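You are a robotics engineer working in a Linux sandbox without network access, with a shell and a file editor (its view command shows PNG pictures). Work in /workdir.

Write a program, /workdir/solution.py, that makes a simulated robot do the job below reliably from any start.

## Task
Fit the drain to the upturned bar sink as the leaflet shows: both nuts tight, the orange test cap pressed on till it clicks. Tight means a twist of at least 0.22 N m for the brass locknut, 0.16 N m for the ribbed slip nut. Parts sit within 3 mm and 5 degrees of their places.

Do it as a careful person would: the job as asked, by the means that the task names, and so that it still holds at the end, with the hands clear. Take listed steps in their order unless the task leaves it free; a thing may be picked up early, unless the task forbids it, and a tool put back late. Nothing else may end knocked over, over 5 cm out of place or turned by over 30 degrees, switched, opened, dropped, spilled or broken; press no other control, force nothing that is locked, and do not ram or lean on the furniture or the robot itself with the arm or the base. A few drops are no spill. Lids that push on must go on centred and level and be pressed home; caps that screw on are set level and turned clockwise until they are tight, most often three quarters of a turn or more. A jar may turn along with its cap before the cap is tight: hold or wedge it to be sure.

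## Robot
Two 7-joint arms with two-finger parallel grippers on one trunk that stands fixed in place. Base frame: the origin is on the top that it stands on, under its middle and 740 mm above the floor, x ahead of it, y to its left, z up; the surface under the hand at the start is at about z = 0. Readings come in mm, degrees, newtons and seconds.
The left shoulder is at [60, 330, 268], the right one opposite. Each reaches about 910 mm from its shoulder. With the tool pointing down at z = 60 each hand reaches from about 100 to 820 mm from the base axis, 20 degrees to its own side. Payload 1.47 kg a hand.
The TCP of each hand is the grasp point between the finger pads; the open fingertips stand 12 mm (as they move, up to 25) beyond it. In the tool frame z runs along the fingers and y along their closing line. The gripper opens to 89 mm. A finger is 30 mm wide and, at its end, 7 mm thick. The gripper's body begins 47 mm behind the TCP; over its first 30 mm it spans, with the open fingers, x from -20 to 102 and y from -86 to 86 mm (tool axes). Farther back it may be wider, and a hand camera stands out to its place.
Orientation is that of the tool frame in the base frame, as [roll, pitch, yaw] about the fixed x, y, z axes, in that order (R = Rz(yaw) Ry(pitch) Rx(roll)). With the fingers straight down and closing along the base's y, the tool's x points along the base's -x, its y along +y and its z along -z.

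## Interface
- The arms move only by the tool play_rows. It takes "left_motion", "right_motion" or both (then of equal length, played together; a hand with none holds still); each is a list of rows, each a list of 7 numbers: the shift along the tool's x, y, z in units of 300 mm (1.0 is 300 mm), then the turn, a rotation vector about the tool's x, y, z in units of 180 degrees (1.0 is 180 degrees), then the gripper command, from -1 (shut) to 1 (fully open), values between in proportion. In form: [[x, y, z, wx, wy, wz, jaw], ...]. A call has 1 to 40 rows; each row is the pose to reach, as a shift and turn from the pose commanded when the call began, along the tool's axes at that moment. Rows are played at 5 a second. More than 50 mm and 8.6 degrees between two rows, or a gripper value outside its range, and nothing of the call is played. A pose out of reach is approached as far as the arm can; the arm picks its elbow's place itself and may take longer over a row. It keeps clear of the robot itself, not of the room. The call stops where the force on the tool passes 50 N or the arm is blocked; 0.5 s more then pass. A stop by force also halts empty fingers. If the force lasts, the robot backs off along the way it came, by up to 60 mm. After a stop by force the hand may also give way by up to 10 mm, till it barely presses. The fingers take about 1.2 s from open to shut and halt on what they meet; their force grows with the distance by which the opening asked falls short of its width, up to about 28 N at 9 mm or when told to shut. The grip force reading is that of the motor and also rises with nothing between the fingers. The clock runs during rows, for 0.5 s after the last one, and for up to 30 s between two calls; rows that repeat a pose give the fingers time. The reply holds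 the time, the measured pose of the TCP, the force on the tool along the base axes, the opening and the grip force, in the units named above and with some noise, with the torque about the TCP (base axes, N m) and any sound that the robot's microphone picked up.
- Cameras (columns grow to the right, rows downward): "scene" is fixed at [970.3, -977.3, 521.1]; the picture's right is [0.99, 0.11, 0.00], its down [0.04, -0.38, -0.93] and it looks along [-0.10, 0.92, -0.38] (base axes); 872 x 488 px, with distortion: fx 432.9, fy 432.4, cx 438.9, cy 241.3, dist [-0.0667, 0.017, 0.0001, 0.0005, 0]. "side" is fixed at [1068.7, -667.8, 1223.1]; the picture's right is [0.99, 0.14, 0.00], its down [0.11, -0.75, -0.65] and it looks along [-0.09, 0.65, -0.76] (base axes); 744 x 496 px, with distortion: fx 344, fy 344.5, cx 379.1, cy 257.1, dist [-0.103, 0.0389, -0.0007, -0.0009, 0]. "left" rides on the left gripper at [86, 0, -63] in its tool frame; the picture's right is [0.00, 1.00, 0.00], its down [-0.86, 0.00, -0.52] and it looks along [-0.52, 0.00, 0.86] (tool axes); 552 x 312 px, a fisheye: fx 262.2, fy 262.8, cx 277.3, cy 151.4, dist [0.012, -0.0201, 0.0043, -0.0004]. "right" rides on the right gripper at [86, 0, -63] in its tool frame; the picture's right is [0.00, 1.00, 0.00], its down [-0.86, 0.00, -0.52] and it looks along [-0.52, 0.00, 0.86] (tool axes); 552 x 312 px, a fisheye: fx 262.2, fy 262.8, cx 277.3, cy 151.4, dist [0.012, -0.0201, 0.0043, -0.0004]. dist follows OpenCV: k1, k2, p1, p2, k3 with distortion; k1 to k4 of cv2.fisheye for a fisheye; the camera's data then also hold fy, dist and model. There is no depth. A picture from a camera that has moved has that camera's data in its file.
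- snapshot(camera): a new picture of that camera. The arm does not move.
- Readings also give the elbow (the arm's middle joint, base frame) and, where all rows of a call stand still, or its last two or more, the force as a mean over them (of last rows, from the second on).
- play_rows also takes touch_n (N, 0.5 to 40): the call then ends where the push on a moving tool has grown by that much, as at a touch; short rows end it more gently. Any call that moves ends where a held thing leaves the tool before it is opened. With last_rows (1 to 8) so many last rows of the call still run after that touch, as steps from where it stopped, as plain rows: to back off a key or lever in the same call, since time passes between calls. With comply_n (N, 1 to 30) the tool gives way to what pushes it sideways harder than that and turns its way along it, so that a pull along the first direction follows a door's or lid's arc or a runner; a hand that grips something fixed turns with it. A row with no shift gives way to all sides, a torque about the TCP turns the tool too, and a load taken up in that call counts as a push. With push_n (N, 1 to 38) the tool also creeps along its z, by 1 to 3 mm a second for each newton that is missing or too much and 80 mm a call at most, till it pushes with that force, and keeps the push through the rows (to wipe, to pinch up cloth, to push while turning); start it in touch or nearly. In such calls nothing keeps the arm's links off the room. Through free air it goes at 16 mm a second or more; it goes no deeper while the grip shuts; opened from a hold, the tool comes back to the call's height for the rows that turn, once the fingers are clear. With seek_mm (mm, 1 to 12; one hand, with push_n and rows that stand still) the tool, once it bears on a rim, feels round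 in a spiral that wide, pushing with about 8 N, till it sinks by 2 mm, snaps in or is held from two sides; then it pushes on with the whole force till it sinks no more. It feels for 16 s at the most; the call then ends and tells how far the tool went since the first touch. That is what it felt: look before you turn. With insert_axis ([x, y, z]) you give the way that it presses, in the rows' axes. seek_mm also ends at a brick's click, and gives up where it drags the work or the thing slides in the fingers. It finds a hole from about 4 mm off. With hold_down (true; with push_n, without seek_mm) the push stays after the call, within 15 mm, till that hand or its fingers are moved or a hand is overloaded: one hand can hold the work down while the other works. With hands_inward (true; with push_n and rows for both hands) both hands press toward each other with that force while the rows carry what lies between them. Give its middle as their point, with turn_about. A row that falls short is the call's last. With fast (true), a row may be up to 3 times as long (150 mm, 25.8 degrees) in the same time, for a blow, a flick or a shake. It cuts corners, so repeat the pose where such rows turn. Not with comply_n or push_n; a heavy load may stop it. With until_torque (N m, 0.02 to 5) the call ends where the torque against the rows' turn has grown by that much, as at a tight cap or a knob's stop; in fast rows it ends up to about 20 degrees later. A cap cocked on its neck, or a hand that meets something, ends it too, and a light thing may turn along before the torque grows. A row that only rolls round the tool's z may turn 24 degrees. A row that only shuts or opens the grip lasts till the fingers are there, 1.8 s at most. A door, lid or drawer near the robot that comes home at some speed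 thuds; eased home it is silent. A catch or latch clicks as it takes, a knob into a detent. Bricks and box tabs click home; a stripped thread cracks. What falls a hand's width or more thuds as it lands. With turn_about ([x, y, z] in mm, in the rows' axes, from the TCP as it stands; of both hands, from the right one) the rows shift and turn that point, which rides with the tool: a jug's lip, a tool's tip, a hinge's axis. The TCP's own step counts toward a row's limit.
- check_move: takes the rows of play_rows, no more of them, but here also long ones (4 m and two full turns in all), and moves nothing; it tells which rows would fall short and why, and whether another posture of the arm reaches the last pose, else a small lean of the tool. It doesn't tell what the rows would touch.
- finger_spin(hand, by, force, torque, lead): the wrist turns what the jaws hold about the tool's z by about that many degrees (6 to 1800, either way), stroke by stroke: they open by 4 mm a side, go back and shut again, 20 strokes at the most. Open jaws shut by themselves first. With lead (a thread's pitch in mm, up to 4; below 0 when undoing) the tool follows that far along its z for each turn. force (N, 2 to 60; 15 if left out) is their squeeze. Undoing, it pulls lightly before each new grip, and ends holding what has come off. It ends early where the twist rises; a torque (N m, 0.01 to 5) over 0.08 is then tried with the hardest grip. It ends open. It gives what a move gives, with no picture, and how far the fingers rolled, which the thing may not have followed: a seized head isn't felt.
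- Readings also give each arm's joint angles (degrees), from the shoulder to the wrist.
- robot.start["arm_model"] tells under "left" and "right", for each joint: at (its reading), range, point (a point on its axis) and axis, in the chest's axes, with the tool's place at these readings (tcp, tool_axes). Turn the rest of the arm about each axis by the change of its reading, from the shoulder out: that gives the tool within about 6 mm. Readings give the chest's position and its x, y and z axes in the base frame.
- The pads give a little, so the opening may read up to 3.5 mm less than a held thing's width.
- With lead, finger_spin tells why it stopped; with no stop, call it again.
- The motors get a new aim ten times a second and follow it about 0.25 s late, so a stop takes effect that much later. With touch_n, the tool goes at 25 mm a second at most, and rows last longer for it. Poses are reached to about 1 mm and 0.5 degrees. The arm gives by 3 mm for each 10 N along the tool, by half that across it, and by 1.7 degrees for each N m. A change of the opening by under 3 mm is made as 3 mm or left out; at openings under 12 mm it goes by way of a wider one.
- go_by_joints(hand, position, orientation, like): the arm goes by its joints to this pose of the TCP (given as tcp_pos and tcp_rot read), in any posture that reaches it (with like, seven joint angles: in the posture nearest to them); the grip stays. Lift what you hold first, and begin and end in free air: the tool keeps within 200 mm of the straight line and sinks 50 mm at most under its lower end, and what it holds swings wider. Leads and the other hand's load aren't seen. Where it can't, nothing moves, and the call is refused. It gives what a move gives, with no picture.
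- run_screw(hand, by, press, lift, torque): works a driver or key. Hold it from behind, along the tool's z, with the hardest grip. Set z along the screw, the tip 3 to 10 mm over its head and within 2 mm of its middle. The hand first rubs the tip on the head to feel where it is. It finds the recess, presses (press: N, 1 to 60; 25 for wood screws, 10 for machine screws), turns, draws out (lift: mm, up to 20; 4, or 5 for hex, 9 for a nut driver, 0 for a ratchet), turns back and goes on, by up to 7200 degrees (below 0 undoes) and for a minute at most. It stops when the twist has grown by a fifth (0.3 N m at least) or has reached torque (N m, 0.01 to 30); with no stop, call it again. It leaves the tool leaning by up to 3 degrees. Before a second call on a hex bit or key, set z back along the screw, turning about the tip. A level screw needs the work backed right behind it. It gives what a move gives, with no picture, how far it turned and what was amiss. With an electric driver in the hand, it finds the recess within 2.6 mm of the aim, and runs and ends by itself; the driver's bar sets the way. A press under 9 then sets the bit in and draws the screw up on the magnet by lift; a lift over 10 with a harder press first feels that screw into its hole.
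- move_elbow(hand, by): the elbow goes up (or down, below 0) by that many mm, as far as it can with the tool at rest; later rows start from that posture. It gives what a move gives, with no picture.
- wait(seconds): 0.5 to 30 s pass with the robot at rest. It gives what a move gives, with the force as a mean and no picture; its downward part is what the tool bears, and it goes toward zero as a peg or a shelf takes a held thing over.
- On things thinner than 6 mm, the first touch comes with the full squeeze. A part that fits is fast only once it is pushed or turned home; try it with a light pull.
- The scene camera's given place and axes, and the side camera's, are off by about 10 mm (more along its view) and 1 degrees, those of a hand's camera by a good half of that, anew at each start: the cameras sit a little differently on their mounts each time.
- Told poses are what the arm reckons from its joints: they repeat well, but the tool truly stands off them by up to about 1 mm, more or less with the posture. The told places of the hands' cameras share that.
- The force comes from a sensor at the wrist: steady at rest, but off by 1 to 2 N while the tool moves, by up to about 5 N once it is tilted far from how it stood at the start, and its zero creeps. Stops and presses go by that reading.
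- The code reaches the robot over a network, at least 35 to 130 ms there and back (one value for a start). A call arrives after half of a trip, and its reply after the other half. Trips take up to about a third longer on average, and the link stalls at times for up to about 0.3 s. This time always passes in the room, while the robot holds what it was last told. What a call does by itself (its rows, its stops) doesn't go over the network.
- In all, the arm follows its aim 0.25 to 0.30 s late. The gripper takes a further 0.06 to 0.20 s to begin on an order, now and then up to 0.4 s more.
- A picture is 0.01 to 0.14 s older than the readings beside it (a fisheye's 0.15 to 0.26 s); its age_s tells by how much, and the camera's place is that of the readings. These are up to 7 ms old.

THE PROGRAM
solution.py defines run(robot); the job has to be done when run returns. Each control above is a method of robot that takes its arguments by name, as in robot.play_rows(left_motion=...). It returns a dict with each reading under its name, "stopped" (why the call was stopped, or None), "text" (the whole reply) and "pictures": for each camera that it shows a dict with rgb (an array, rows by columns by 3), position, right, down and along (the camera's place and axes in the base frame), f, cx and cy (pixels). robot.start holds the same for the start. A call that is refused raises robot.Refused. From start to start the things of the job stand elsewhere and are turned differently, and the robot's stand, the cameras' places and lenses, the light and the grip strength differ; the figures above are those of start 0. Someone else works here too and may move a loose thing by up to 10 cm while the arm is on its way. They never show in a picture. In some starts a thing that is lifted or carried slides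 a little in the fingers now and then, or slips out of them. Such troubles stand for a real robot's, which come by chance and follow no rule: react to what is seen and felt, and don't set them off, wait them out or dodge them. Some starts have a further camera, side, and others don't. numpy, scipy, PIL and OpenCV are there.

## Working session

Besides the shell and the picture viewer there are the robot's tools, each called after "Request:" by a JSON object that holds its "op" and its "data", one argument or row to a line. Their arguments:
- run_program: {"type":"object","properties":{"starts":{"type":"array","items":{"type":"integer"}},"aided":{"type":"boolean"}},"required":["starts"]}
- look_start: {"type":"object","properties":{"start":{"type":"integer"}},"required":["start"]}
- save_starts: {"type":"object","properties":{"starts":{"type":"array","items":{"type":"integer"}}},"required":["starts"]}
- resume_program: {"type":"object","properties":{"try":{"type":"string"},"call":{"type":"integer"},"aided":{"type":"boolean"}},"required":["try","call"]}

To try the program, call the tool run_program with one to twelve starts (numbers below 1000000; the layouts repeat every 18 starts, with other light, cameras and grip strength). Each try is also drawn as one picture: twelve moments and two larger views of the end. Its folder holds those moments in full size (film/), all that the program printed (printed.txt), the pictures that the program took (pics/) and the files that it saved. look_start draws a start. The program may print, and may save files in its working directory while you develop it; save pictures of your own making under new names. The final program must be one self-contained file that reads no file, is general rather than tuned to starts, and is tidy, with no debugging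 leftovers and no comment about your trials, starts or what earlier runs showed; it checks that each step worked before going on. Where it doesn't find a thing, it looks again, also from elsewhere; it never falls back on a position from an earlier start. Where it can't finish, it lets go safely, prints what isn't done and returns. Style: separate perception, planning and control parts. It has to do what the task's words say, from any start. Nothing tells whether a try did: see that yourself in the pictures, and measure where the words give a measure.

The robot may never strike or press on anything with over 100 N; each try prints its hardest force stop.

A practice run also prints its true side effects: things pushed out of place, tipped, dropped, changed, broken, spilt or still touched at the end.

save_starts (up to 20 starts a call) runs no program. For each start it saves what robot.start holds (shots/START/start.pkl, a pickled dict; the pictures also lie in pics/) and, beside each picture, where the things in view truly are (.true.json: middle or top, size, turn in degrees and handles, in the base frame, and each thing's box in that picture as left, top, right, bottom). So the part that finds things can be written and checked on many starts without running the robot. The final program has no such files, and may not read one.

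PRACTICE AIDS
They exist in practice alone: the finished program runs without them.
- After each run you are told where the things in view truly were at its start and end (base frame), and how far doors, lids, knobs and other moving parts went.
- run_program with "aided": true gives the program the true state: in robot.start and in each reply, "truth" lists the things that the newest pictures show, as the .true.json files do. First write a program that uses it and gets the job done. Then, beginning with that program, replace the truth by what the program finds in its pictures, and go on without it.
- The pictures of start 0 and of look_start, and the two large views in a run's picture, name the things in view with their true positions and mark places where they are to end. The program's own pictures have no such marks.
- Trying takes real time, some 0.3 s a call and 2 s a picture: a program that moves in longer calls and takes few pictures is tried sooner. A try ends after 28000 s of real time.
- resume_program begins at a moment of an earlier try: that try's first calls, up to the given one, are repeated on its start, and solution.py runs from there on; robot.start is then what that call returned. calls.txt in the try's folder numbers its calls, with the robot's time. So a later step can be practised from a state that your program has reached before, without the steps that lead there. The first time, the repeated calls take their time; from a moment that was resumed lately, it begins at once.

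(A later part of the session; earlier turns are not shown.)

View /workdir/pics/m.png

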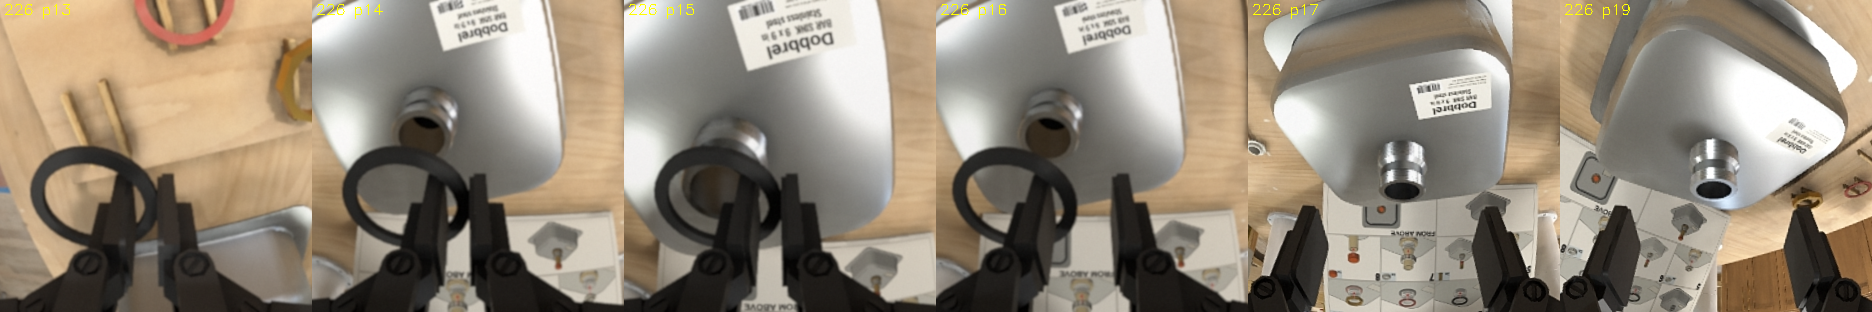

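```bash
cd /workdir; cat dev/mk.sh; dev/mk.sh; wc -l solution.py src/*; cat src/c_y_close.py
```

```text
#!/bin/bash
cat src/[a-y]_*.py "$@" > solution.py
  2934 solution.py
    69 src/a_geom.py
   304 src/b_parts.py
   199 src/c_view.py
   105 src/c_workplace.py
   141 src/c_x_find.py
   167 src/c_y_close.py
   279 src/d_kin.py
   252 src/e_plan.py
   328 src/f_grasp.py
   122 src/g_arm.py
   142 src/h_mover.py
   187 src/i_scout.py
   502 src/j_fitter.py
   137 src/k_job.py
  5868 total


def rail_bearing(view, ring):
    """The way the rails run under a ring: that of the stripes seen through its hole."""
    points = ring.centre + disc(19.0, 0.7)
    points = points[view.shows(points)]
    light = sample(view.tones, view.project(points))[:, 2]

    def striping(angle):
        bins = np.round((points - ring.centre) @ heading(angle + 90) + 20).astype(int)
        return np.sum(np.bincount(bins, light - light.mean()) ** 2 / np.maximum(np.bincount(bins), 1))

    return max(range(180), key=striping)


def likeness(shape, pose, view, colours, others=()):
    """A sighting scored by how much of the shape shows its colour, plus the agreement of its edges."""
    surface = pose.place(shape.surface(pose.local(view.frame.centre)))
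    surface = surface[unobstructed(surface, view, others)]
    outline = Outline(shape, pose, view, others)
    if len(surface) < 3 or len(outline.points) < 9:
        return Sighting(pose, 0.0)
    return Sighting(pose, float(sample(colours, view.project(surface)).mean()) + outline.agreement())


def best_fit(part, view, starts, slack, axes=np.eye(3), others=()):
    """The best fit from several starts, each a pose and a handicap for how unlikely it is."""
    colours = colour_map(view, part.colour, view.wood)

    def fitted(start, reaches):
        pose = fit(part.shape, start[0], [view], slack, others, axes, reaches=reaches)
        sighting = likeness(part.shape, pose, view, colours, others)
        return sighting.score - start[1], sighting, start

    rough = sorted((fitted(start, (4, 2.5)) for start in starts[1:]), key=lambda found: -found[0])
    starts = starts[:1] + [start for _, _, start in rough[:4]]
    return max((fitted(start, (4, 3, 2, 1.5, 1.5)) for start in starts), key=lambda found: found[0])[1]


WELL_HELD = 1.3  # the score of a cup in the hand that leaves no doubt


def sight_held(part, view, held):
    """The part between the fingers. It may have slid along the pads or swung, a ring may droop and a cup sit askew."""
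    pose, closing = held.carried_by(view.tool), view.tool.axes[:, 1]
    sideways = unit(np.cross(UP, closing))
    axes = np.column_stack([sideways, closing, np.cross(sideways, closing)])
    slides = [(x, z, 0, 0) for x in (0, -2, 2, -4, 4, -7, 7, -11, 11) for z in (0, -3, 3, -6, 6, 10)]
    slides += [(x, z, 0, angle) for x, z in ((0, 0), (0, 5), (-9, 4), (9, 4)) for angle in (-20, -10, 10, 20)]
    if part.offset:
        slides += [(x, 6, droop, angle) for x in (0, -10, 10) for droop in (-12, 12) for angle in (0, -15, 15)]
    starts = [(pose.nudged(vec(x, 0, z, droop, angle, 0), axes),
               min(0.04 * abs(x), 0.2) + 0.008 * abs(z) + 0.005 * np.hypot(droop, angle))
              for x, z, droop, angle in slides]
    slack = (1.5 if part is TAILPIECE else 0.3, 0.7, 1.5, 1.0 if part.offset else 0.3, 3, 0.3)
    sighting = best_fit(part, view, starts, slack, axes)
    if part in CUPS and sighting.score < WELL_HELD:
        return max(sighting, sight_swung(part, view, pose), key=lambda found: found.score)
    return sighting


def sight_swung(part, view, pose):
    """A cup that has swung far round or sits askew between the fingers. That is rare, so it counts for less."""
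    axes, colours = view.tool.axes, colour_map(view, part.colour, view.wood)
    moves = np.outer(np.arange(-14, 15), axes[:, 0])
    rough = [best_move(part.shape, pose.nudged(vec(0, 0, z, skew, angle, 0), axes), view, colours, moves)
             for z in range(-12, 7, 3) for skew in (0, -12, 12) for angle in range(-60, 61, 12)]
    starts = [(sighting.pose, 0.0) for sighting in sorted(rough, key=lambda sighting: -sighting.score)[:25]]
    sighting = best_fit(part, view, starts, (2, 0.7, 2, 3, 5, 3), axes)
    return Sighting(sighting.pose, sighting.score - 0.15)


def sight_stack(view, cell, others=()):
    """The sink's place from the spigot and all that is on it, and how well the picture bears it out."""
    stack = Assembly([(shape, pose.within(cell.sink)) for shape, pose in cell.stack()])
    starts = [cell.sink, slide_onto(stack, cell.sink, view, 12, others)]
    poses = [fit(stack, pose, [view], (3, 3, 0.01, 0.01, 0.01, 0.01), others, reaches=(3, 2, 1.5)) for pose in starts]
    outlines = [Outline(stack, pose, view, others) for pose in poses]
    found = [Sighting(pose, outline.agreement() if len(outline.points) > 30 else 0.0)
             for pose, outline in zip(poses, outlines)]
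    return found[0] if found[0].score > found[1].score - 0.03 else found[1]


def sight_on_stack(part, view, cell, expected):
    """The part on the spigot: where it is expected, or hung up higher, level or aslant."""
    others = [(shape, pose) for shape, pose in cell.stack() if shape is not part.shape]
    play, handicap = (0.2, 0.2) if part is SLIP_NUT else (0.6, 0.08)
    to_top = SPIGOT_TOP - expected.centre[2]
    ring_slants = ((0, 9.5, 18), (5, to_top - 9, 36), (7, to_top - 3, 20), (8, to_top + 2, 0))
    slants = ring_slants if part in RINGS else ((0, 4, 13),)
    hung = [expected.raised(height) for height in (4, 8, 14, -5, -9)]
    hung += [expected.nudged(np.concatenate([off * heading(angle - 90) + rise * UP, tilt * heading(angle)]))
             for off, rise, tilt in slants for angle in range(0, 360, 30)]
    starts = [(expected, 0.0)] + [(pose, handicap) for pose in hung]
    sighting = best_fit(part, view, starts, (play, play, 1.5, 1.5, 1.5, 5), others=others)
    if part is SLIP_NUT and TAILPIECE in cell.fitted:
        return max(sighting, sight_on_tube(view, cell.fitted[TAILPIECE], others), key=lambda found: found.score)
    return sighting


def sight_on_tube(view, tube, others):
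    """The slip nut hung up on the tailpiece's top, level or aslant. That is rare, so it counts for less."""
    top, colours = Pose(tube.place(TAILPIECE.shape.high * UP)), colour_map(view, SLIP_NUT.colour, view.wood)
    poses = [top.nudged(np.concatenate([off * heading(angle - 90) - drop * UP, tilt * heading(angle)]))
             for off, drop, tilt in ((3, 5.6, 0), (5, 5, 20), (8, 7, 38), (11, 9, 55)) for angle in range(0, 360, 20)]
    starts = [(best_move(SLIP_NUT.shape, pose, view, colours, disc(3, 1.0), others).pose, 0.0)
              for pose in poses if not is_edge_on(pose, view)]
    sighting = best_fit(SLIP_NUT, view, starts, (2, 2, 2, 5, 5, 5), others=others)
    return Sighting(sighting.pose, sighting.score - 0.2)


def rest_on(shape, pose, level, views, tilt_slack):
    """The best fit among the poses that rest on a level."""
    for reaches in ((3, 2), (2, 1.5)):
        ray = pose.centre - views[-1].frame.centre
        pose = Pose(pose.centre - (shape.lowest(pose) - level) * ray / ray[2], pose.axes)
        pose = fit(shape, pose, views, (3, 3, 0.1, tilt_slack, tilt_slack, 5), reaches=reaches)
    return pose


def refine(part, pose, views, cell):
    """The pose of a loose part from close views. It most likely lies flat on a level, or else leans on one."""
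    shape = part.shape
    free = fit(shape, pose, views, (5, 5, 3, 5, 5, 10))
    flat, beyond = part.flattened(free), cell.beyond_board(free.centre)
    found, starts = [(free, 0.1)], [(flat, 0.05, 0.0), (free, 2.0, 0.05)]
    overhangs = 3 < np.linalg.norm(beyond) < shape.radius
    if overhangs:
        starts.append((Pose(flat.centre, turn(heading(bearing(beyond) + 90), 14) @ flat.axes), 2.0, 0.03))
    for start, tilt_slack, handicap in starts:
        levels = [level for level in LEVELS if abs(level - shape.lowest(start)) < 10]
        found += [(rest_on(shape, start, level, views, tilt_slack),
                   handicap + 0.1 * (overhangs and level == BOARD_TOP)) for level in levels]
    scores = [agreement(shape, at, views) - handicap - 0.2 * ramp(shape.depth_in(at, cell.tops()), 1.5, 5.0)
              for at, handicap in found]
    return found[np.argmax(scores)][0]


def either_way_up(part, pose, view):
    """The pose of a cup, turned over if the view asks for that: its open end is darker inside the rim than on it."""
    shape, eye = part.shape, pose.local(view.frame.centre)
    end, rim = shape.high if eye[2] > 0 else shape.low, shape.profile[:2, 0].mean()
    if abs(unit(eye - end * UP)[2]) < 0.3:
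        return pose
    circles = [pose.place(shape.ring(radius, end, np.radians(np.arange(0, 360, 10)))[0]) for radius in (rim - 5.5, rim)]
    inside, on_rim = (np.median(sample(view.tones, view.project(circle))[:, 2]) for circle in circles)
    return pose if (inside < on_rim - 0.17) == (eye[2] < 0) else pose.turned_over()


def sight_again(part, view, expected, cell):
    """A loose part in a close view, looked for near where it is expected."""
    on_steel = cell.rim(300).distance(expected.centre) < 10
    colours = steel_map(view, part) if on_steel else colour_map(view, part.colour, view.wood)
    if part is LOCKNUT and not on_steel:
        colours = np.maximum(colours, glare_map(view))
    step = np.linalg.norm(expected.centre - view.frame.centre) / view.focal[0] * 1.5
    guesses = [expected, expected.reversed()] if 60 < expected.tilt < 120 else [expected]
    guesses += [best_move(part.shape, pose, view, colours, disc(24, step)).pose for pose in guesses]
    levels = [level for level in LEVELS if abs(level - part.shape.lowest(expected)) < 14]
    if levels:
        any_way = (expected.tilt > 40 or part in cell.let_go) and part is not TAILPIECE
        guesses.append(sight_at(part, view, colours, view.project(guesses[-1].centre), levels, any_way).pose)
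    either_way = part in CUPS and (part in cell.let_go or expected.tilt > 40)
    guesses += [pose.turned_over() for pose in guesses if either_way]
    found = [judge(part.shape, refine(part, pose, [view], cell), view, colours) for pose in guesses]
    best = max(found, key=lambda sighting: sighting.score)
    return Sighting(either_way_up(part, best.pose, view), best.score) if either_way else best
```

```bash
cd /workdir; cat src/i_scout.py; cat dev/h9.py; cat dev/lib.py
```

```text
class Scout:
    """Takes the hand cameras to where they see things, and keeps the cell up to date."""
    OVERVIEWS = (((400, 0, 0), 90), ((480, -20, 0), 0), ((480, -150, 0), 45), ((480, 100, 0), 30))
    SPIGOT_VIEWS = ((300, 0, 24), (190, -70, 0), (190, 20, 0), (190, 110, 12))
    SEARCH_SPOTS = ((0, 330), (0, -300), (-130, 430), (130, 430), (130, 200), (-130, 220), (130, -200), (-130, -200),
                    (130, 0), (-130, 0))
    SEARCH_ANGLES = ((0, 24), (0, 4), (90, 4), (-90, 4))  # yaw and lean; the next is taken after a search in vain
    SEEN, HELD, ON_STACK = 1.0, 1.0, 1.15  # least scores of a part that is loose, in the hand, on the spigot
    SPIGOT_SEEN, STACK_SEEN, BOARD_SEEN, SINK_SEEN, LEAFLET_SEEN = 0.38, 0.3, 0.5, 0.3, 0.25

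    def __init__(self, mover):
        self.mover, self.cell = mover, mover.cell
        self.sink_lost = False
        self.vain_searches = 0

    def view_of(self, target, distance, yaw, lean, freedom=180, opening=0.0, arm=None):
        """A picture of the target from the given hand, or else from any that is empty."""
        arms = [arm] if arm else [arm for arm in self.mover.arms if arm.is_empty]
        arm = self.mover.start(view_options(target, distance, yaw, lean, freedom), arms).arm
        arm.grip(opening)
        return self.mover.look(arm)

    def survey(self):
        """Find sink, leaflet, bench and parts with the right hand, which is free from the start."""
        cell, right, views = self.cell, self.mover.right, []
        cell.sink = cell.leaflet = cell.bench = None
        for target, yaw in self.OVERVIEWS:
            views.append(self.view_of(vec(*target), 640, yaw, 31, freedom=15, arm=right))
            if len(views) > 1:
                (sink, sink_score), (leaflet, leaflet_score) = find_sink(views, vec(450, 0, 0)), find_leaflet(views)
                if sink_score > self.SINK_SEEN and leaflet_score > self.LEAFLET_SEEN:
                    break
        else:
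            raise Setback("the sink and the leaflet were not both found")
        cell.sink, cell.leaflet = sink, leaflet
        close = self.calibrate(right, views)
        cell.leaflet = fit(LEAFLET, find_leaflet(views)[0], views + close, LEVEL_SLACK)
        cell.bench = find_bench(views + close, cell.leaflet)
        self.spot_board(views + close[:1])
        self.spot_parts(views[-1])
        self.spot_parts(close[0])

    def calibrate(self, arm, earlier=()):
        """Find how the camera sits on its hand from views of the bare spigot; returns those views."""
        side, views = -np.sign(arm.kin.shoulder[1]), []
        for distance, yaw, lean in self.SPIGOT_VIEWS:
            views.append(self.view_of(self.cell.sink.centre, distance, side * yaw, lean, freedom=60, arm=arm))
        mount, sink = calibrate([*earlier, *views], self.cell.sink)
        for view in (*earlier, *views):
            view.remount(mount)
        if agreement(SPIGOT, sink, views) < self.SPIGOT_SEEN:
            raise Setback("the spigot was not found")
        arm.mount, arm.wood, self.cell.sink = mount, views[0].wood, sink
        return views

    def calibrate_left(self):
        self.spot_parts(self.calibrate(self.mover.left)[0])

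    def find_sink_again(self):
        cell = self.cell
        views = [self.view_of(at_height(cell.sink.centre, 0), 560, yaw, 24) for yaw in (0, 90)]
        sink, score = find_sink(views, cell.sink.centre)
        if score < self.SINK_SEEN:
            raise Setback("the sink was not found")
        turned = wrap(bearing(sink.axes[:, 0]) - bearing(cell.sink.axes[:, 0]), 90)
        cell.move_sink(Pose(sink.centre, turn(UP, turned) @ cell.sink.axes))
        self.sink_lost = False

    def spot_board(self, views):
        """Find the board with the pegs, on the sink's left; the one on its right holds the rings."""
        cell = self.cell
        pose, score = find_board(views, cell.sink.centre + cell.bench.axes @ vec(0, 330, 0))
        on_the_left = (pose.centre - cell.sink.centre) @ cell.bench.axes[:, 1] > 0
        if score > self.BOARD_SEEN and on_the_left and cell.rim(0).distance(pose.centre) > 50:
            cell.board = pose

    def spot_parts(self, view):
        """Note the parts that the view shows among those whose place is not known."""
        wanted = [part for part in PARTS if part not in self.cell.loose and part not in self.cell.fitted]
        self.note_loose([(sighting, part) for part in wanted for sighting in sight_loose(part, view, self.cell)])

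    def note_loose(self, found):
        """Take over the clear ones among pairs of sighting and part; each spot holds one part."""
        for sighting, part in sorted(found, key=lambda pair: -pair[0].score):
            free = all(gap_xy(sighting.pose.centre, pose.centre) > 30 for pose in self.cell.loose.values())
            if sighting.score > self.SEEN and free and part not in self.cell.loose:
                self.cell.loose[part] = sighting.pose

    def search(self, part, last_seen):
        """Look for a part where it was last seen, and then all over the sink and the bench."""
        cell = self.cell
        if self.vain_searches or (last_seen is not None and gap_xy(last_seen, cell.sink.centre) < 80):
            self.is_seen_resting(self.side_views(part.rest, (0, 90) if part in RINGS else (0,)), part, part.rest)
        spots = [at_height(cell.sink.centre, 0) + cell.bench.axes @ vec(x, y, 0) for x, y in self.SEARCH_SPOTS]
        if last_seen is not None:
            spots = [at_height(last_seen, 0)] + sorted(spots, key=lambda spot: gap_xy(spot, last_seen))
        yaw, lean = self.SEARCH_ANGLES[self.vain_searches % len(self.SEARCH_ANGLES)]
        for spot in spots:
            if part not in cell.loose and part not in cell.fitted:
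                with suppress(NoWay):
                    self.search_view(part, self.view_of(spot, 400, yaw, lean))
        if part not in cell.loose and part not in cell.fitted:
            self.vain_searches += 1
            raise Setback(f"the {part.name} was not found")
        self.vain_searches = 0

    def search_view(self, part, view):
        self.spot_board([view])
        self.spot_parts(view)
        if part not in self.cell.loose:
            found = sight_loose(part, view, self.cell, any_way=True) + sight_on_sink(part, view, self.cell)
            self.note_loose([(sighting, part) for sighting in found])

    def examine(self, part):
        """Correct the pose of a loose part from close views of two of its sides."""
        views = []
        for yaw in (0, 90):
            options = view_options(self.cell.loose[part].centre, 210, yaw, 12, 180)
            self.look_closer(self.mover.start(options, self.mover.arms).arm, part, views)

    def look_closer(self, arm, part, views):
        """Add a view of a loose part, and correct its pose. Views from before it was moved are dropped."""
        cell, view = self.cell, self.mover.look(arm)
        before = cell.loose.pop(part)
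        sighting = sight_again(part, view, before, cell)
        if sighting.score < self.SEEN:
            self.spot_parts(view)
            raise Setback(f"the {part.name} is no longer where it was")
        views[:] = [*views, view] if gap_xy(sighting.pose.centre, before.centre) < 5 else [view]
        cell.loose[part] = pose = refine(part, sighting.pose, views, cell)
        if any(block.distance(pose.centre) < 60 for block in cell.board_blocks()):
            cell.board = fit(BOARD, cell.board, views, (1, 1, 0.01, 0.01, 0.01, 0.3), [(part.shape, pose)])

    def check_stack(self, view, others=()):
        """Correct the sink's place from a view of the stack."""
        sighting = sight_stack(view, self.cell, others)
        self.sink_lost = sighting.score < self.STACK_SEEN
        if self.sink_lost:
            raise Setback("the sink is no longer where it was")
        self.cell.move_sink(sighting.pose)

    def inspect(self, view, part, height):
        """Note how the part sits on the spigot. What does not look right is looked at again from the side."""
        self.is_seen_resting(itertools.chain([view], self.side_views(height, (0,))), part, height)
        if part not in self.cell.fitted:
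            raise Setback(f"the {part.name} is not seen on the spigot")

    def is_still_seated(self, part):
        return self.is_seen_resting(self.side_views(part.seat, (90, 0)), part, part.seat)

    def is_seen_resting(self, views, part, height):
        """Go through the views till one shows the part resting well on the spigot, and note the clearest sighting."""
        best = None
        for view in views:
            sighting = self.sight_fitted(view, part, height)
            if best is None or sighting.score > best.score - 0.1:
                best = sighting
            if self.note_fitted(best, part, height):
                return True
        return False

    def side_views(self, height, yaws):
        """Pictures of the stack from those sides, each taken when it is asked for."""
        for yaw in yaws:
            for arm in self.mover.arms:
                self.mover.withdraw(arm)
            yield self.view_of(at_height(self.cell.sink.centre, height), 240, yaw, -20, opening=75.0)

    def sight_fitted(self, view, part, height):
        """Look for the part on the spigot, where it is expected at that height."""
        self.cell.centre_on_stack(part, height)
        with suppress(Setback):  # a missing part spoils the view of the stack as much as a moved sink does
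            self.check_stack(view)
        return sight_on_stack(part, view, self.cell, self.cell.fitted[part])

    def note_fitted(self, sighting, part, height):
        """Take over a sighting on the spigot; whether it shows the part resting well at that height."""
        cell = self.cell
        cell.fitted[part] = sighting.pose
        if sighting.score < self.ON_STACK:
            del cell.fitted[part]
        elif cell.rests_well(part) and -4.5 < sighting.pose.centre[2] - height < 2.8:
            cell.centre_on_stack(part, height)
            return True
        return False
import sys,re; sys.path.insert(0,'/workdir/dev')
from lib import *
from multiprocessing import Pool
jobs=[]
for f in sorted(glob.glob('/workdir/runs/0[6-8]*/log.txt')):
    for l in open(f):
        m=re.match(r'#\d+ p(\d+) \S+ sight_on_stack (tailpiece|slip nut) \[.* s=([\d.]+)',l)
        if m: jobs.append((f[:-8],int(m[1]),m[2],float(m[3])))
def one(j):
    fs=glob.glob(f'{j[0]}/p_{j[1]:03d}_*.pkl')
    if not fs: return None
    d=pickle.load(open(fs[0],'rb')); v=load(fs[0],wood=vec(0.2,0.3,5)).remount(d['mount'])
    p0=sorted(glob.glob(f'{j[0]}/p_00[1-9]_{fs[0].split("_")[-1]}'))
    if p0: v.wood=load(p0[min(2,len(p0)-1)]).wood
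    s=Pose(*d['state']['sink']); cell=Cell(sink=s,fitted={p:Pose(at_height(s.centre,p.seat)) for p in PARTS[:5]})
    b=sight_on_tube(v,cell.fitted[TAILPIECE],cell.stack())
    return j[2],b.score,j[3],j[0][-12:],j[1],v.tag
with Pool(2) as P: R=[r for r in P.map(one,jobs) if r]
a=[r for r in R if r[0]=='tailpiece']; print(len(a),np.percentile([r[1] for r in a],[50,90,97,100])); print(*sorted(a,key=lambda r:-r[1])[:5],sep='\n')
a=[r for r in R if r[0]!='tailpiece']; print(len(a),np.percentile([r[1]-r[2] for r in a],[50,90,97,100])); print(*sorted(a,key=lambda r:r[2]-r[1])[:3],sep='\n')
import sys,pickle,glob,json,time
sys.path.insert(0,'/workdir/dev')
for f in sorted(glob.glob('/workdir/src/[a-y]_*.py')): exec(compile(open(f).read(),f,'exec'))
from cam import start,truth
np.set_printoptions(precision=2,suppress=True,linewidth=200)
def rpy(r): return Rotation.from_euler('xyz', r, degrees=True).as_matrix()
def load(f,hand=None,wood=None):
    d=pickle.load(open(f,'rb')); r=d['read']; hand=hand or f.split('_')[-1][:-4]
    other='left' if hand=='right' else 'right'
    v=View(d['pic'],Pose(vec(*r[hand+'_tcp_pos']),rpy(r[hand+'_tcp_rot'])),r[hand+'_width'],Kinematics(r,other).blocks(vec(*r[other+'_joint angles']),0) if 'arm_model' in r else (),wood)
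    v.tag=d.get('tag'); v.read=r
    v.truth={t['name']:t for t in r.get('truth',[])}
    return v
def draw(view,items,size=150,scale=3,at=None,text=None):
    c=view.project(items[0][1].centre if at is None else at).round().astype(int); h=size//2
    im=cv2.copyMakeBorder(view.image.astype(np.uint8),400,400,400,400,0)[c[1]+400-h:c[1]+400+h,c[0]+400-h:c[0]+400+h]
    im=cv2.resize(im,None,fx=scale,fy=scale,interpolation=cv2.INTER_CUBIC)
    for k,(sh,po) in enumerate(items):
        o=Outline(sh,po,view,[it for j,it in enumerate(items) if j!=k])
        for p,ou in zip(o.pixels,o.outer):
            q=(p-c+h+0.5)*scale-0.5; cv2.circle(im,tuple(int(round(x*4)) for x in q),4,(0,255,0) if ou else (0,255,255),-1,cv2.LINE_AA,2)
    im=im[::-1,::-1].copy()
    if text: cv2.putText(im,text,(3,12),0,0.42,(255,255,0),1)
    return im
def sheet(ims,cols,out='/workdir/pics/m.png'):
    ims=list(ims)
    while len(ims)%cols: ims.append(ims[0]*0)
    cv2.imwrite(out,np.vstack([np.hstack(ims[i:i+cols]) for i in range(0,len(ims),cols)])[...,::-1])
def fit_profile(make,vals,items,its=5,others=()):
    """items: list of (pose,views,slack); fits profile values jointly with the poses"""
    vals=np.array(vals,float); items=[list(i) for i in items]
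    for it in range(its):
        sh=make(*vals); rows=[];rhs=[];W=[]; n=len(vals); N=n+6*len(items); P=np.zeros(N); P[:n]=0.3
        for k,I in enumerate(items):
            I[0]=fit(sh,I[0],I[1],I[2],others,reaches=(2,1.5)); P[n+6*k:n+6*k+6]=np.array(I[2],float)**-2
            for v in I[1]:
                o=Outline(sh,I[0],v,others)
                if len(o.points)<9: continue
                off,w=o.nearest_edges(2 if it<2 else 1.5); J=np.zeros((len(off),N))
                r=np.hypot(o.points[:,0],o.points[:,1]); 
                rr=r.copy()
                if sh.flats: rr=np.minimum(r,sh.radius)
                d=np.abs(rr[:,None]-sh.profile[:,0])*100+np.abs(o.points[:,2,None]-sh.profile[:,1]); vi=d.argmin(1); onv=d.min(1)<0.01
                for a in range(n):
                    dp=(make(*(vals+0.05*np.eye(n)[a])).profile-sh.profile)[vi]; dp[~onv,1]=0
                    q=o.points+np.column_stack([o.points[:,:2]/r[:,None]*dp[:,:1],dp[:,1]])
                    J[:,a]=np.sum((v.project(I[0].place(q))-o.pixels)*o.normals,1)/0.05
                for a in range(6): J[:,n+6*k+a]=np.sum((v.project(I[0].nudged(0.05*np.eye(6)[a]).place(o.points))-o.pixels)*o.normals,1)/0.05
                rows.append(J);rhs.append(off);W.append(w/(1+(off/0.7)**2)**2)
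        J=np.vstack(rows);y=np.concatenate(rhs);w=np.concatenate(W)
        x=np.linalg.solve(J.T*w@J+np.diag(P),J.T@(w*y)); vals+=x[:n]
        for k,I in enumerate(items): I[0]=I[0].nudged(x[n+6*k:n+6*k+6])
    return vals,[I[0] for I in items]
```

```bash
cd /workdir; cat src/j_fitter.py
```

```text
@dataclass
class Grasp:
    part: Part
    arm: Arm
    held: Pose    # the part in the tool frame
    origin: Pose  # where the part lay
    width: float
    failed_yaws: list = field(default_factory=list)


class Fitter:
    """The handwork: taking, placing, screwing down and pressing on."""
    MOST_TURNS, HARDEST_PRESS = 5.0, 44.0

    def __init__(self, mover, scout):
        self.mover, self.scout, self.cell = mover, scout, mover.cell
        self.grasp = None
        self.failed_grasps, self.placing_costs, self.last_seen = [], {}, {}
        self.tamp_angles = itertools.cycle((0, 0, 90, 45))

    def take(self, part, for_spigot=True):
        """Pick a part up, as a rule in such a way that it can go on the spigot."""
        cell, views = self.cell, []

        def surcharge(arm, option):
            return self.placing_cost(arm, part, cell.loose[part].within(option.poses[-1])) if for_spigot else 0.0

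        self.last_seen[part] = cell.loose[part].centre
        across = bearing(cell.bench.axes[:, 0]) if self.on_rails(part) else None
        arm = self.go_to_part(part, across, surcharge)
        for _ in range(6):
            self.look_before_taking(arm, part, views)
            across = rail_bearing(views[0], cell.loose[part]) - 90 if self.on_rails(part) else None
            option = self.nearby_grasp(arm, part, across, surcharge)
            if option is None:
                arm, views = self.go_to_part(part, across, surcharge), []
                continue
            was_near = np.linalg.norm(option.poses[1].centre - arm.tool.centre) < 8
            arm.grip(part.width + PRE_OPEN)
            arm.settle(option.poses[1])
            if was_near:
                return self.close_on(arm, part, option)
        raise Setback(f"the {part.name} is not seen in the same place twice")

    def look_before_taking(self, arm, part, views):
        """Look at the part on the way to it. A way from which it cannot be made out counts as one that has failed."""
        self.failed_grasps.append(Pose(self.cell.loose[part].centre, arm.tool.axes))
        self.scout.look_closer(arm, part, views)
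        self.failed_grasps.pop()

    def on_rails(self, part):
        return part in RINGS and abs(part.shape.lowest(self.cell.loose[part]) - RAIL_TOP) < 5

    def lies_flat(self, part):
        return self.cell.loose[part].tilt < FLAT and not self.on_rails(part)

    def placing_cost(self, arm, part, held):
        """How awkward it is for the arm to bring the part to the spigot, held like that; endless where it cannot."""
        if held.tilt < (180 - WASHER_LEAN if part is WASHER else 95):
            return np.inf
        key = arm.name, part, round(bearing(held.axis[[0, 2]]) / 6)
        if key not in self.placing_costs:
            cost = self.mover.planner.least_cost(place_options(self.cell, part, held), [arm])
            self.placing_costs[key] = max(cost - 10, 0)
        return self.placing_costs[key]

    def can_place(self):
        return self.placing_cost(self.grasp.arm, self.grasp.part, self.grasp.held) < np.inf

    def go_to_part(self, part, across, surcharge):
        if part is TAILPIECE and self.cell.loose[part].tilt > 120:
            raise Setback(f"the {part.name} stands on its head")
        options = grasp_options(self.cell, part, across, self.failed_grasps)
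        arm = self.mover.start(options, self.mover.arms, surcharge=surcharge).arm
        arm.grip(part.width + PRE_OPEN)
        return arm

    def nearby_grasp(self, arm, part, across, surcharge):
        """The best grasp that a short straight move leads to, or None."""
        options, tool = grasp_options(self.cell, part, across, self.failed_grasps), arm.tool
        turns = [np.linalg.norm(turn_between(tool.axes, option.poses[1].axes)) for option in options]
        near = [Plan(option.cost + 0.8 * angle, arm, arm.posture, option) for option, angle in zip(options, turns)
                if angle < 35 and np.linalg.norm(np.cross(option.poses[1].centre - tool.centre, tool.axis)) < 45]
        clear = (plan for plan in sorted(near, key=lambda plan: plan.cost)
                 if self.mover.is_clear(arm, plan.option.poses[1:]))
        return next((plan.option for plan in surcharged(clear, surcharge)), None)

    def close_on(self, arm, part, option):
        """Go down round the part, grip it, lift it and see that it has come along."""
        pose, above, goal = self.cell.loose[part], arm.aim, option.poses[2]
        self.failed_grasps.append(goal)
        if arm.feel(goal.within(option.poses[1]).carried_by(above), step=3.0, force=4.0):
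            arm.move(arm.aim.drawn_back(0.5))
            if (goal.centre - arm.tool.centre) @ goal.axis > option.scope + 1.0:
                arm.move(above)
                raise Setback(f"a finger met something beside the {part.name}")
        if part in (GASKET, FRICTION_RING) and self.lies_flat(part):
            arm.grip(part.width + 6)
            arm.feel(arm.aim.raised(-4.0), force=2.5)  # a thin ring needs the fingertips right down on the top
        held = pose.within(arm.tool)
        self.shut_on(arm, part)
        if part.offset and self.on_rails(part):
            held = self.take_deeper(arm, part, held)
        self.failed_grasps.pop()
        centred = Pose(vec(held.centre[0], -part.offset, held.centre[2]), held.axes)
        self.grasp = Grasp(part, arm, centred, held.carried_by(arm.tool), arm.opening)
        del self.cell.loose[part]
        on_stack = gap_xy(pose.centre, self.cell.sink.centre) < 12
        arm.move(arm.aim.raised(max(25, on_stack * (self.cell.stack_top() + 10 - part.shape.lowest(pose)))), step=8.0)
        self.mover.move_clear(arm, [arm.aim.drawn_back(50), arm.aim.raised(30)])
        self.check_held(self.mover.look(arm))

    @staticmethod
    def shut_on(arm, part):
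        arm.grip(0.0)
        if abs(arm.opening - part.width) > (6.0 if part.offset else 3.5):
            arm.grip(part.width + PRE_OPEN)
            arm.move(arm.aim.drawn_back(50))
            raise Setback(f"the fingers did not close on the {part.name}")

    def take_deeper(self, arm, part, held):
        """Draw a ring that is held by its wall aside till the inner finger clears the rail, and take it lower down."""
        height = arm.tool.centre[2]
        arm.shift(14.0 * arm.tool.axes[:, 1] + 0.5 * UP, step=4.0)
        arm.grip(part.width + 6)
        arm.feel(arm.aim.raised(-6.0))
        self.shut_on(arm, part)
        return held.carried_by(arm.tool).raised(height - arm.tool.centre[2]).within(arm.tool)

    def sweep(self, options, dip=0.0):
        """Set the shut fingers down, draw them along and lift them off; returns the arm and the way they went."""
        plan = self.mover.start(options, self.mover.arms)
        arm, (_, near, down, away) = plan.arm, plan.option.poses
        arm.grip(0.0)
        arm.settle(near)
        arm.feel(down.within(near).carried_by(arm.aim))
        arm.feel(Pose(at_height(away.centre, arm.aim.centre[2] - dip), away.axes), step=3.0, force=10.0)
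        arm.move(arm.aim.raised(60))
        return arm, unit(away.centre - down.centre)

    def drag_out(self, part):
        """Draw a part away from the bowl's wall with a corner of the shut fingers."""
        pose, (_, way) = self.cell.loose[part], self.sweep(drag_options(self.cell, part), dip=0.4)
        self.cell.loose[part] = Pose(pose.centre + DRAG * way, pose.axes)

    def shove(self, part):
        """Push a ring that lies off the middle on the spigot's top till it drops over it."""
        arm, _ = self.sweep(shove_options(self.cell, part))
        arm.grip(75.0)
        self.scout.inspect(self.mover.look(arm), part, part.rest)

    def check_grip(self):
        """Feel that the part is still between the fingers. If not, they let go of what they may have shut on instead."""
        grasp = self.grasp
        if grasp and grasp.arm.opening < max(grasp.width - 6, 0.4 * grasp.width):
            self.last_seen[grasp.part] = grasp.arm.tool.centre
            self.release(grasp.arm)
            raise Setback(f"the {grasp.part.name} is not in the hand")

    def check_held(self, view):
        """See how the part now sits between the fingers."""
        self.check_grip()
        sighting = sight_held(self.grasp.part, view, self.grasp.held)
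        if sighting.score > self.scout.HELD:
            self.grasp.held = sighting.pose.within(view.tool)

    def lay_ready(self):
        """Lay the held part down again, so placed and turned that it can be taken for the spigot."""
        grasp = self.grasp

        def unless_handy(_, option):
            cell = replace(self.cell, loose={**self.cell.loose, grasp.part: grasp.held.carried_by(option.poses[-1])})
            options = [option for option in grasp_options(cell, grasp.part) if option.cost < 8]
            return 0.0 if self.mover.planner.least_cost(options, self.mover.arms) < 30 else np.inf

        self.set_down(lay_down_options(self.cell, grasp.part, grasp.held, grasp.origin), unless_handy)

    def hand_over(self):
        """Pass a part that lay the wrong way up to the other hand, which takes it from the right end."""
        mover, grasp = self.mover, self.grasp
        part, giver, taker = grasp.part, grasp.arm, mover.planner.other(grasp.arm)

        def takeovers(tool):
            return takeover_options(part, grasp.held.carried_by(tool), tool)

        def taking_cost(_, option):
            return mover.planner.least_cost(takeovers(option.poses[0]), [taker])

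        def placing_cost(arm, option):
            return self.placing_cost(arm, part, grasp.held.carried_by(giver.tool).within(option.poses[1]))

        mover.park(taker)
        offers = offer_options(self.cell, grasp.held, np.sign(taker.kin.shoulder[1]))
        mover.start(offers, [giver], surcharge=taking_cost)
        self.check_held(mover.look(giver))
        far, near = mover.start(takeovers(giver.tool), [taker], surcharge=placing_cost, staying=giver).option.poses
        taker.grip(part.width + PRE_OPEN)
        taker.settle(near)
        if taker.feel(taker.aim.drawn_back(-HANDOVER_GAP), step=3.0, force=5.0):
            taker.move(far)
            raise Setback(f"the hands met in passing the {part.name}")
        self.shut_on(taker, part)
        held = grasp.held.carried_by(giver.tool).within(taker.tool)
        self.release(giver)
        centred = Pose(held.centre * vec(1, 0, 1), held.axes)
        self.grasp = Grasp(part, taker, centred, Pose(grasp.origin.centre), taker.opening)
        giver.move(giver.aim.drawn_back(2 * HANDOVER_GAP))
        self.check_held(mover.look(taker))

    def put_back(self):
        """Set the held part down where it was taken, unless that was on the sink, or else on the bench near there."""
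        grasp = self.grasp
        options = lay_down_options(self.cell, grasp.part, grasp.held, grasp.origin)
        if grasp.origin.centre[2] < BOWL_TOP:
            tool = grasp.held.carrier(grasp.origin)
            options.append(Option(0.0, [tool.raised(25).drawn_back(70), tool.raised(25), tool]))
        self.set_down(options)

    def set_down(self, options, surcharge=None):
        grasp, arm = self.grasp, self.grasp.arm
        _, near, down = self.mover.start(options, [arm], surcharge=surcharge).option.poses
        arm.move(near)
        arm.feel(down.raised(-4))
        self.cell.loose[grasp.part] = grasp.held.carried_by(arm.tool)
        self.release(arm)
        arm.move(arm.aim.drawn_back(70))

    def release(self, arm):
        arm.grip(self.grasp.part.width + PRE_OPEN)
        self.cell.let_go.add(self.grasp.part)
        self.grasp = None

    def place(self):
        """Lower the held part onto the stack, let it go there and see how it rests."""
        cell, grasp = self.cell, self.grasp
        part, arm = grasp.part, grasp.arm
        self.mover.start(place_options(cell, part, grasp.held, grasp.failed_yaws), [arm])
        target, yaw = self.find_target(self.mover.look(arm)), bearing(arm.tool.axes[:, 1]) + 90
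        grasp.failed_yaws.append(yaw)
        for probes in probe_groups(part):
            over, near, down = lowering(cell, part, grasp.held, target, yaw)
            if not self.mover.is_clear(arm, [over, near, down]):
                raise NoWay(f"the {part.name} cannot be lowered as it is held")
            arm.move(over)
            arm.settle(near)
            if self.lower(arm, down.within(near).carried_by(arm.aim), probes):
                break
            self.check_grip()
            arm.move(over)
            self.check_held(self.mover.look(arm))
        else:
            raise Setback(f"the {part.name} did not go on")
        cell.fitted[part] = grasp.held.carried_by(arm.tool)
        self.last_seen[part] = cell.sink.centre
        self.release(arm)
        back = max(cell.stack_top() + 75 - arm.aim.centre[2], 40)
        self.mover.move_clear(arm, [arm.aim.drawn_back(back), arm.aim.raised(back)])
        self.scout.inspect(self.mover.look(arm), part, part.rest)

    def find_target(self, view):
        """The middle of the stack's top, from a view past the held part."""
        cell, grasp = self.cell, self.grasp
        self.check_held(view)
        hiding = [(grasp.part.shape, grasp.held.carried_by(view.tool))]
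        self.scout.check_stack(view, hiding)
        if TAILPIECE not in cell.fitted:
            return cell.sink.centre
        hiding += [(shape, pose) for shape, pose in cell.stack() if shape is not TAILPIECE.shape]
        tube = fit(TAILPIECE.shape, cell.fitted[TAILPIECE], [view], (1.5, 1.5, 0.1, 1, 1, 0.1), hiding)
        return tube.place(vec(0, 0, TAILPIECE.shape.high))

    def lower(self, arm, goal, probes):
        """Feel the part down; where it bears on a rim, try again a little to the side."""
        part, held = self.grasp.part, self.grasp.held
        for offset in probes:
            aside = Pose(goal.centre + turn(UP, bearing(goal.axes[:, 1]) + 90) @ offset, goal.axes)
            arm.move(Pose(at_height(aside.centre, arm.aim.centre[2]), goal.axes))
            if not arm.feel(aside) and part is LOCKNUT:
                self.feel_for_thread(arm)
            self.check_grip()
            tips = arm.tool.place(fingertip(part.width) * UP)
            on_tips = (part is WASHER or part.offset) and tips[2] < SPIGOT_TOP + 2.2
            if on_tips or held.carried_by(arm.tool).centre[2] < part.release[1]:
                return True
            arm.move(arm.aim.raised(6.0 if part is SLIP_NUT else 3.0))
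        return False

    def feel_for_thread(self, arm):
        """Lift a locknut that has gone down without meeting its thread. It catches on it, or else it is upside down."""
        grasp = self.grasp
        if not arm.feel(arm.aim.raised(self.cell.stack_top() + 10 - grasp.part.shape.low - grasp.part.release[0])):
            self.turn_over()

    def turn_over(self):
        """Turn over a nut that has just been lifted off the spigot: upside down it takes no thread."""
        grasp = self.grasp
        grasp.held, grasp.origin = grasp.held.turned_over(), grasp.origin.turned_over()
        self.mover.move_clear(grasp.arm, [grasp.arm.aim.raised(40)])
        self.hand_over()
        raise Setback(f"the {grasp.part.name} did not take the thread")

    def tamp(self, part):
        """Push a ring that is hung up on the spigot down with the fingertips."""
        plan = self.mover.start(tamp_options(self.cell, part, next(self.tamp_angles)), self.mover.arms)
        arm, (above, near, *stages) = plan.arm, plan.option.poses
        arm.grip(TAMPS[0][0])
        arm.settle(near)
        aim = arm.aim
        for (opening, _), down in zip(TAMPS, stages):
            arm.grip(opening)
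            arm.feel(down.within(near).carried_by(aim), step=2.5, force=8.0)
            arm.move(arm.aim.raised(2.0))
        arm.move(above)
        arm.grip(75.0)
        self.scout.inspect(self.mover.look(arm), part, part.rest)

    def screw_down(self, part):
        """Turn a nut down its thread stroke by stroke until it is tight; whether it is then seen on its seat."""
        nut = at_height(self.cell.sink.centre, self.cell.fitted[part].centre[2])
        plan = self.mover.start_right_handed(wrench_options(part, Pose(nut, self.cell.fitted[part].axes)))
        arm, (far, near, first), stroke = plan.arm, plan.option.poses[:3], plan.option.scope
        arm.grip(part.width + 11)
        self.scout.check_stack(self.mover.look(arm))
        nut = at_height(self.cell.sink.centre, nut[2])
        wrench = Wrench(arm, part, nut, bearing(first.axes[:, 1]) + 90)
        arm.settle(wrench.pose().drawn_back(55))
        if not wrench.engage():
            arm.move(near)
            raise Setback(f"the fingers did not get round the {part.name}")
        if nut[2] < part.seat + 3:
            self.check_on_thread(wrench)
        for count in itertools.count():
            tight = wrench.stroke(stroke)
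            self.cell.fitted[part] = wrench.nut_pose()
            wrench.go_back()
            if tight or wrench.turned >= 360 * self.MOST_TURNS:
                break
            if count == 0:
                self.check_on_thread(wrench)
        arm.move(wrench.pose().drawn_back(55))
        view = self.mover.look(arm)
        arm.move(far)
        self.scout.inspect(view, part, part.seat)
        return tight and self.cell.is_seated(part)

    def check_on_thread(self, wrench):
        """Try the nut with a light pull; one that comes off is turned over."""
        if wrench.pull(self.cell.stack_top() + 10):
            arm, part = wrench.arm, wrench.part
            self.grasp = Grasp(part, arm, wrench.nut_pose().within(arm.tool), self.cell.fitted.pop(part), arm.opening)
            self.turn_over()

    def press_cap(self, snaps_before):
        """Press the cap home with the shut fingertips, harder and harder until it is heard to snap."""
        top = self.cell.fitted[CAP].place(vec(0, 0, CAP.shape.high))
        plan = self.mover.start(press_options(top), self.mover.arms)
        arm, (high, near, _) = plan.arm, plan.option.poses
        arm.grip(0.0)
        arm.settle(near)
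        idle = arm.force[2]
        arm.feel(near.raised(-12))
        for _ in range(14):
            push = arm.force[2] - idle
            if push > self.HARDEST_PRESS or (self.snaps() > snaps_before and push > 15):
                break
            if arm.play([arm.aim.raised(-2.0)] * 2):
                break
        arm.move(high)
        arm.grip(60.0)
        self.scout.inspect(self.mover.look(arm), CAP, CAP.seat)
        return self.cell.is_seated(CAP) and self.snaps() > snaps_before

    def snaps(self):
        return sum(arm.snaps for arm in self.mover.arms)


class Wrench:
    """A hand used as a wrench on a nut. `angle` counts clockwise from where a stroke begins."""
    LAST_PACE, CREEP, SNUG = 6.0, 1.5, 0.15

    def __init__(self, arm, part, nut, yaw):
        self.arm, self.part, self.thread = arm, part, THREADS[part]
        self.nut, self.yaw, self.angle, self.turned = nut, yaw, 0.0, 0.0
        self.idle = 0.0

    def pose(self, angle=0.0, sunk=0.0):
        return wrench_pose(self.part, self.nut - sunk * UP, self.yaw - angle)

    def nut_pose(self):
        return Pose(self.nut, turn(UP, self.yaw - self.angle + 22.5))

    def pull(self, height):
        """Whether a light pull lifts the nut off to that height. One that has dropped past its thread catches on it."""
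        arm = self.arm
        arm.move(arm.aim.raised(2.5))  # keeps the fingertips off the ring under the locknut
        self.grip()
        start = arm.tool.centre[2]
        caught = arm.feel(arm.aim.raised(height - self.part.shape.low - self.nut[2]))
        risen = arm.tool.centre[2] - start
        self.check_grip()
        if not caught:
            self.nut = self.nut + risen * UP
            return True
        if risen > 4:
            self.nut, self.turned = at_height(self.nut, self.part.rest), 0.0
        self.let_go()
        arm.move(self.pose(self.angle))
        return False

    def engage(self):
        self.arm.feel(self.pose(), step=3.0, force=5.0)
        return np.linalg.norm(self.arm.tool.centre - self.pose().centre) < 4

    def grip(self):
        self.idle = self.arm.twist_about(self.nut)
        self.arm.grip(0.0)
        self.check_grip()

    def check_grip(self):
        if abs(self.arm.opening - self.part.width) > 5:
            self.let_go()
            raise Setback(f"the fingers do not hold the {self.part.name}")

    def let_go(self):
        self.arm.grip(self.part.width + 11)

    def sinking(self, degrees):
        return min(self.thread.pitch * degrees / 360, self.nut[2] - self.part.seat)

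    def stroke(self, end):
        """Turn the nut through a stroke and let go of it; whether it has proved tight."""
        self.grip()
        while self.angle < end - self.CREEP and self.turn_to(end):
            self.grip_anew()
            if self.tighten(end + STROKE_RESERVE) and self.twist_released() > self.thread.enough:
                return True
            self.grip_anew()
        self.let_go()
        return False

    def grip_anew(self):
        self.let_go()
        self.arm.move(self.pose(self.angle))
        self.grip()

    def twist_released(self):
        """Let go; the twist that thereby falls away is the nut's own, whatever the sensor's zero has done."""
        gripped = self.steady_twist()
        self.let_go()
        return gripped - self.steady_twist()

    def steady_twist(self):
        twists = []
        for _ in range(3):
            self.arm.rest()
            twists.append(self.twist())
        return np.mean(twists)

    def turn_to(self, end):
        """Turn the nut on, following its thread; whether it became snug before the end."""
        start = self.angle
        nearly_home = self.nut[2] - self.sinking(end - start) < self.part.seat + 1.5
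        pace = self.LAST_PACE if nearly_home else self.thread.pace
        angles = np.linspace(start, end, int((end - start) / pace) + 2)[1:]
        poses = [self.pose(angle, self.sinking(angle - start)) for angle in angles]
        is_snug = self.arm.play(poses, until_torque=self.SNUG) is not None
        middle, reached = (start + end) / 2, self.yaw - 90 - bearing(self.arm.tool.axes[:, 1])
        self.advance(middle + wrap(reached - middle) if is_snug else end)
        return is_snug

    def advance(self, angle):
        self.nut = self.nut - UP * self.sinking(angle - self.angle)
        self.turned, self.angle = self.turned + angle - self.angle, angle

    def twist(self):
        return self.arm.twist_about(self.nut) - self.idle

    def tighten(self, end):
        """Creep on, leaning on the nut so that the sink stays put; whether the twist wanted was reached and kept."""
        firm_steps = slack_steps = 0
        while self.angle < end - self.CREEP and slack_steps < 7:
            self.arm.play([self.pose(self.angle + self.CREEP, 2.5)])
            self.advance(self.angle + self.CREEP)
            twist = self.twist()
            if twist > self.thread.enough:
                self.arm.rest()
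                twist = min(twist, self.twist())
            firm_steps += twist > self.thread.enough
            slack_steps += twist < self.SNUG
            if twist > self.thread.twist or firm_steps == 4:
                return True
        return False

    def go_back(self):
        """Turn the open hand back to the stroke's start, or to the first of the nut's flats after it."""
        start = self.angle % 45 if self.part.shape.flats else 0.0
        angles = np.linspace(self.angle, start, int((self.angle - start) / (1.25 * self.thread.pace)) + 2)
        if self.arm.play([self.pose(angle) for angle in angles]):
            raise Setback(f"the open hand caught on the {self.part.name}")
        self.angle = start
```

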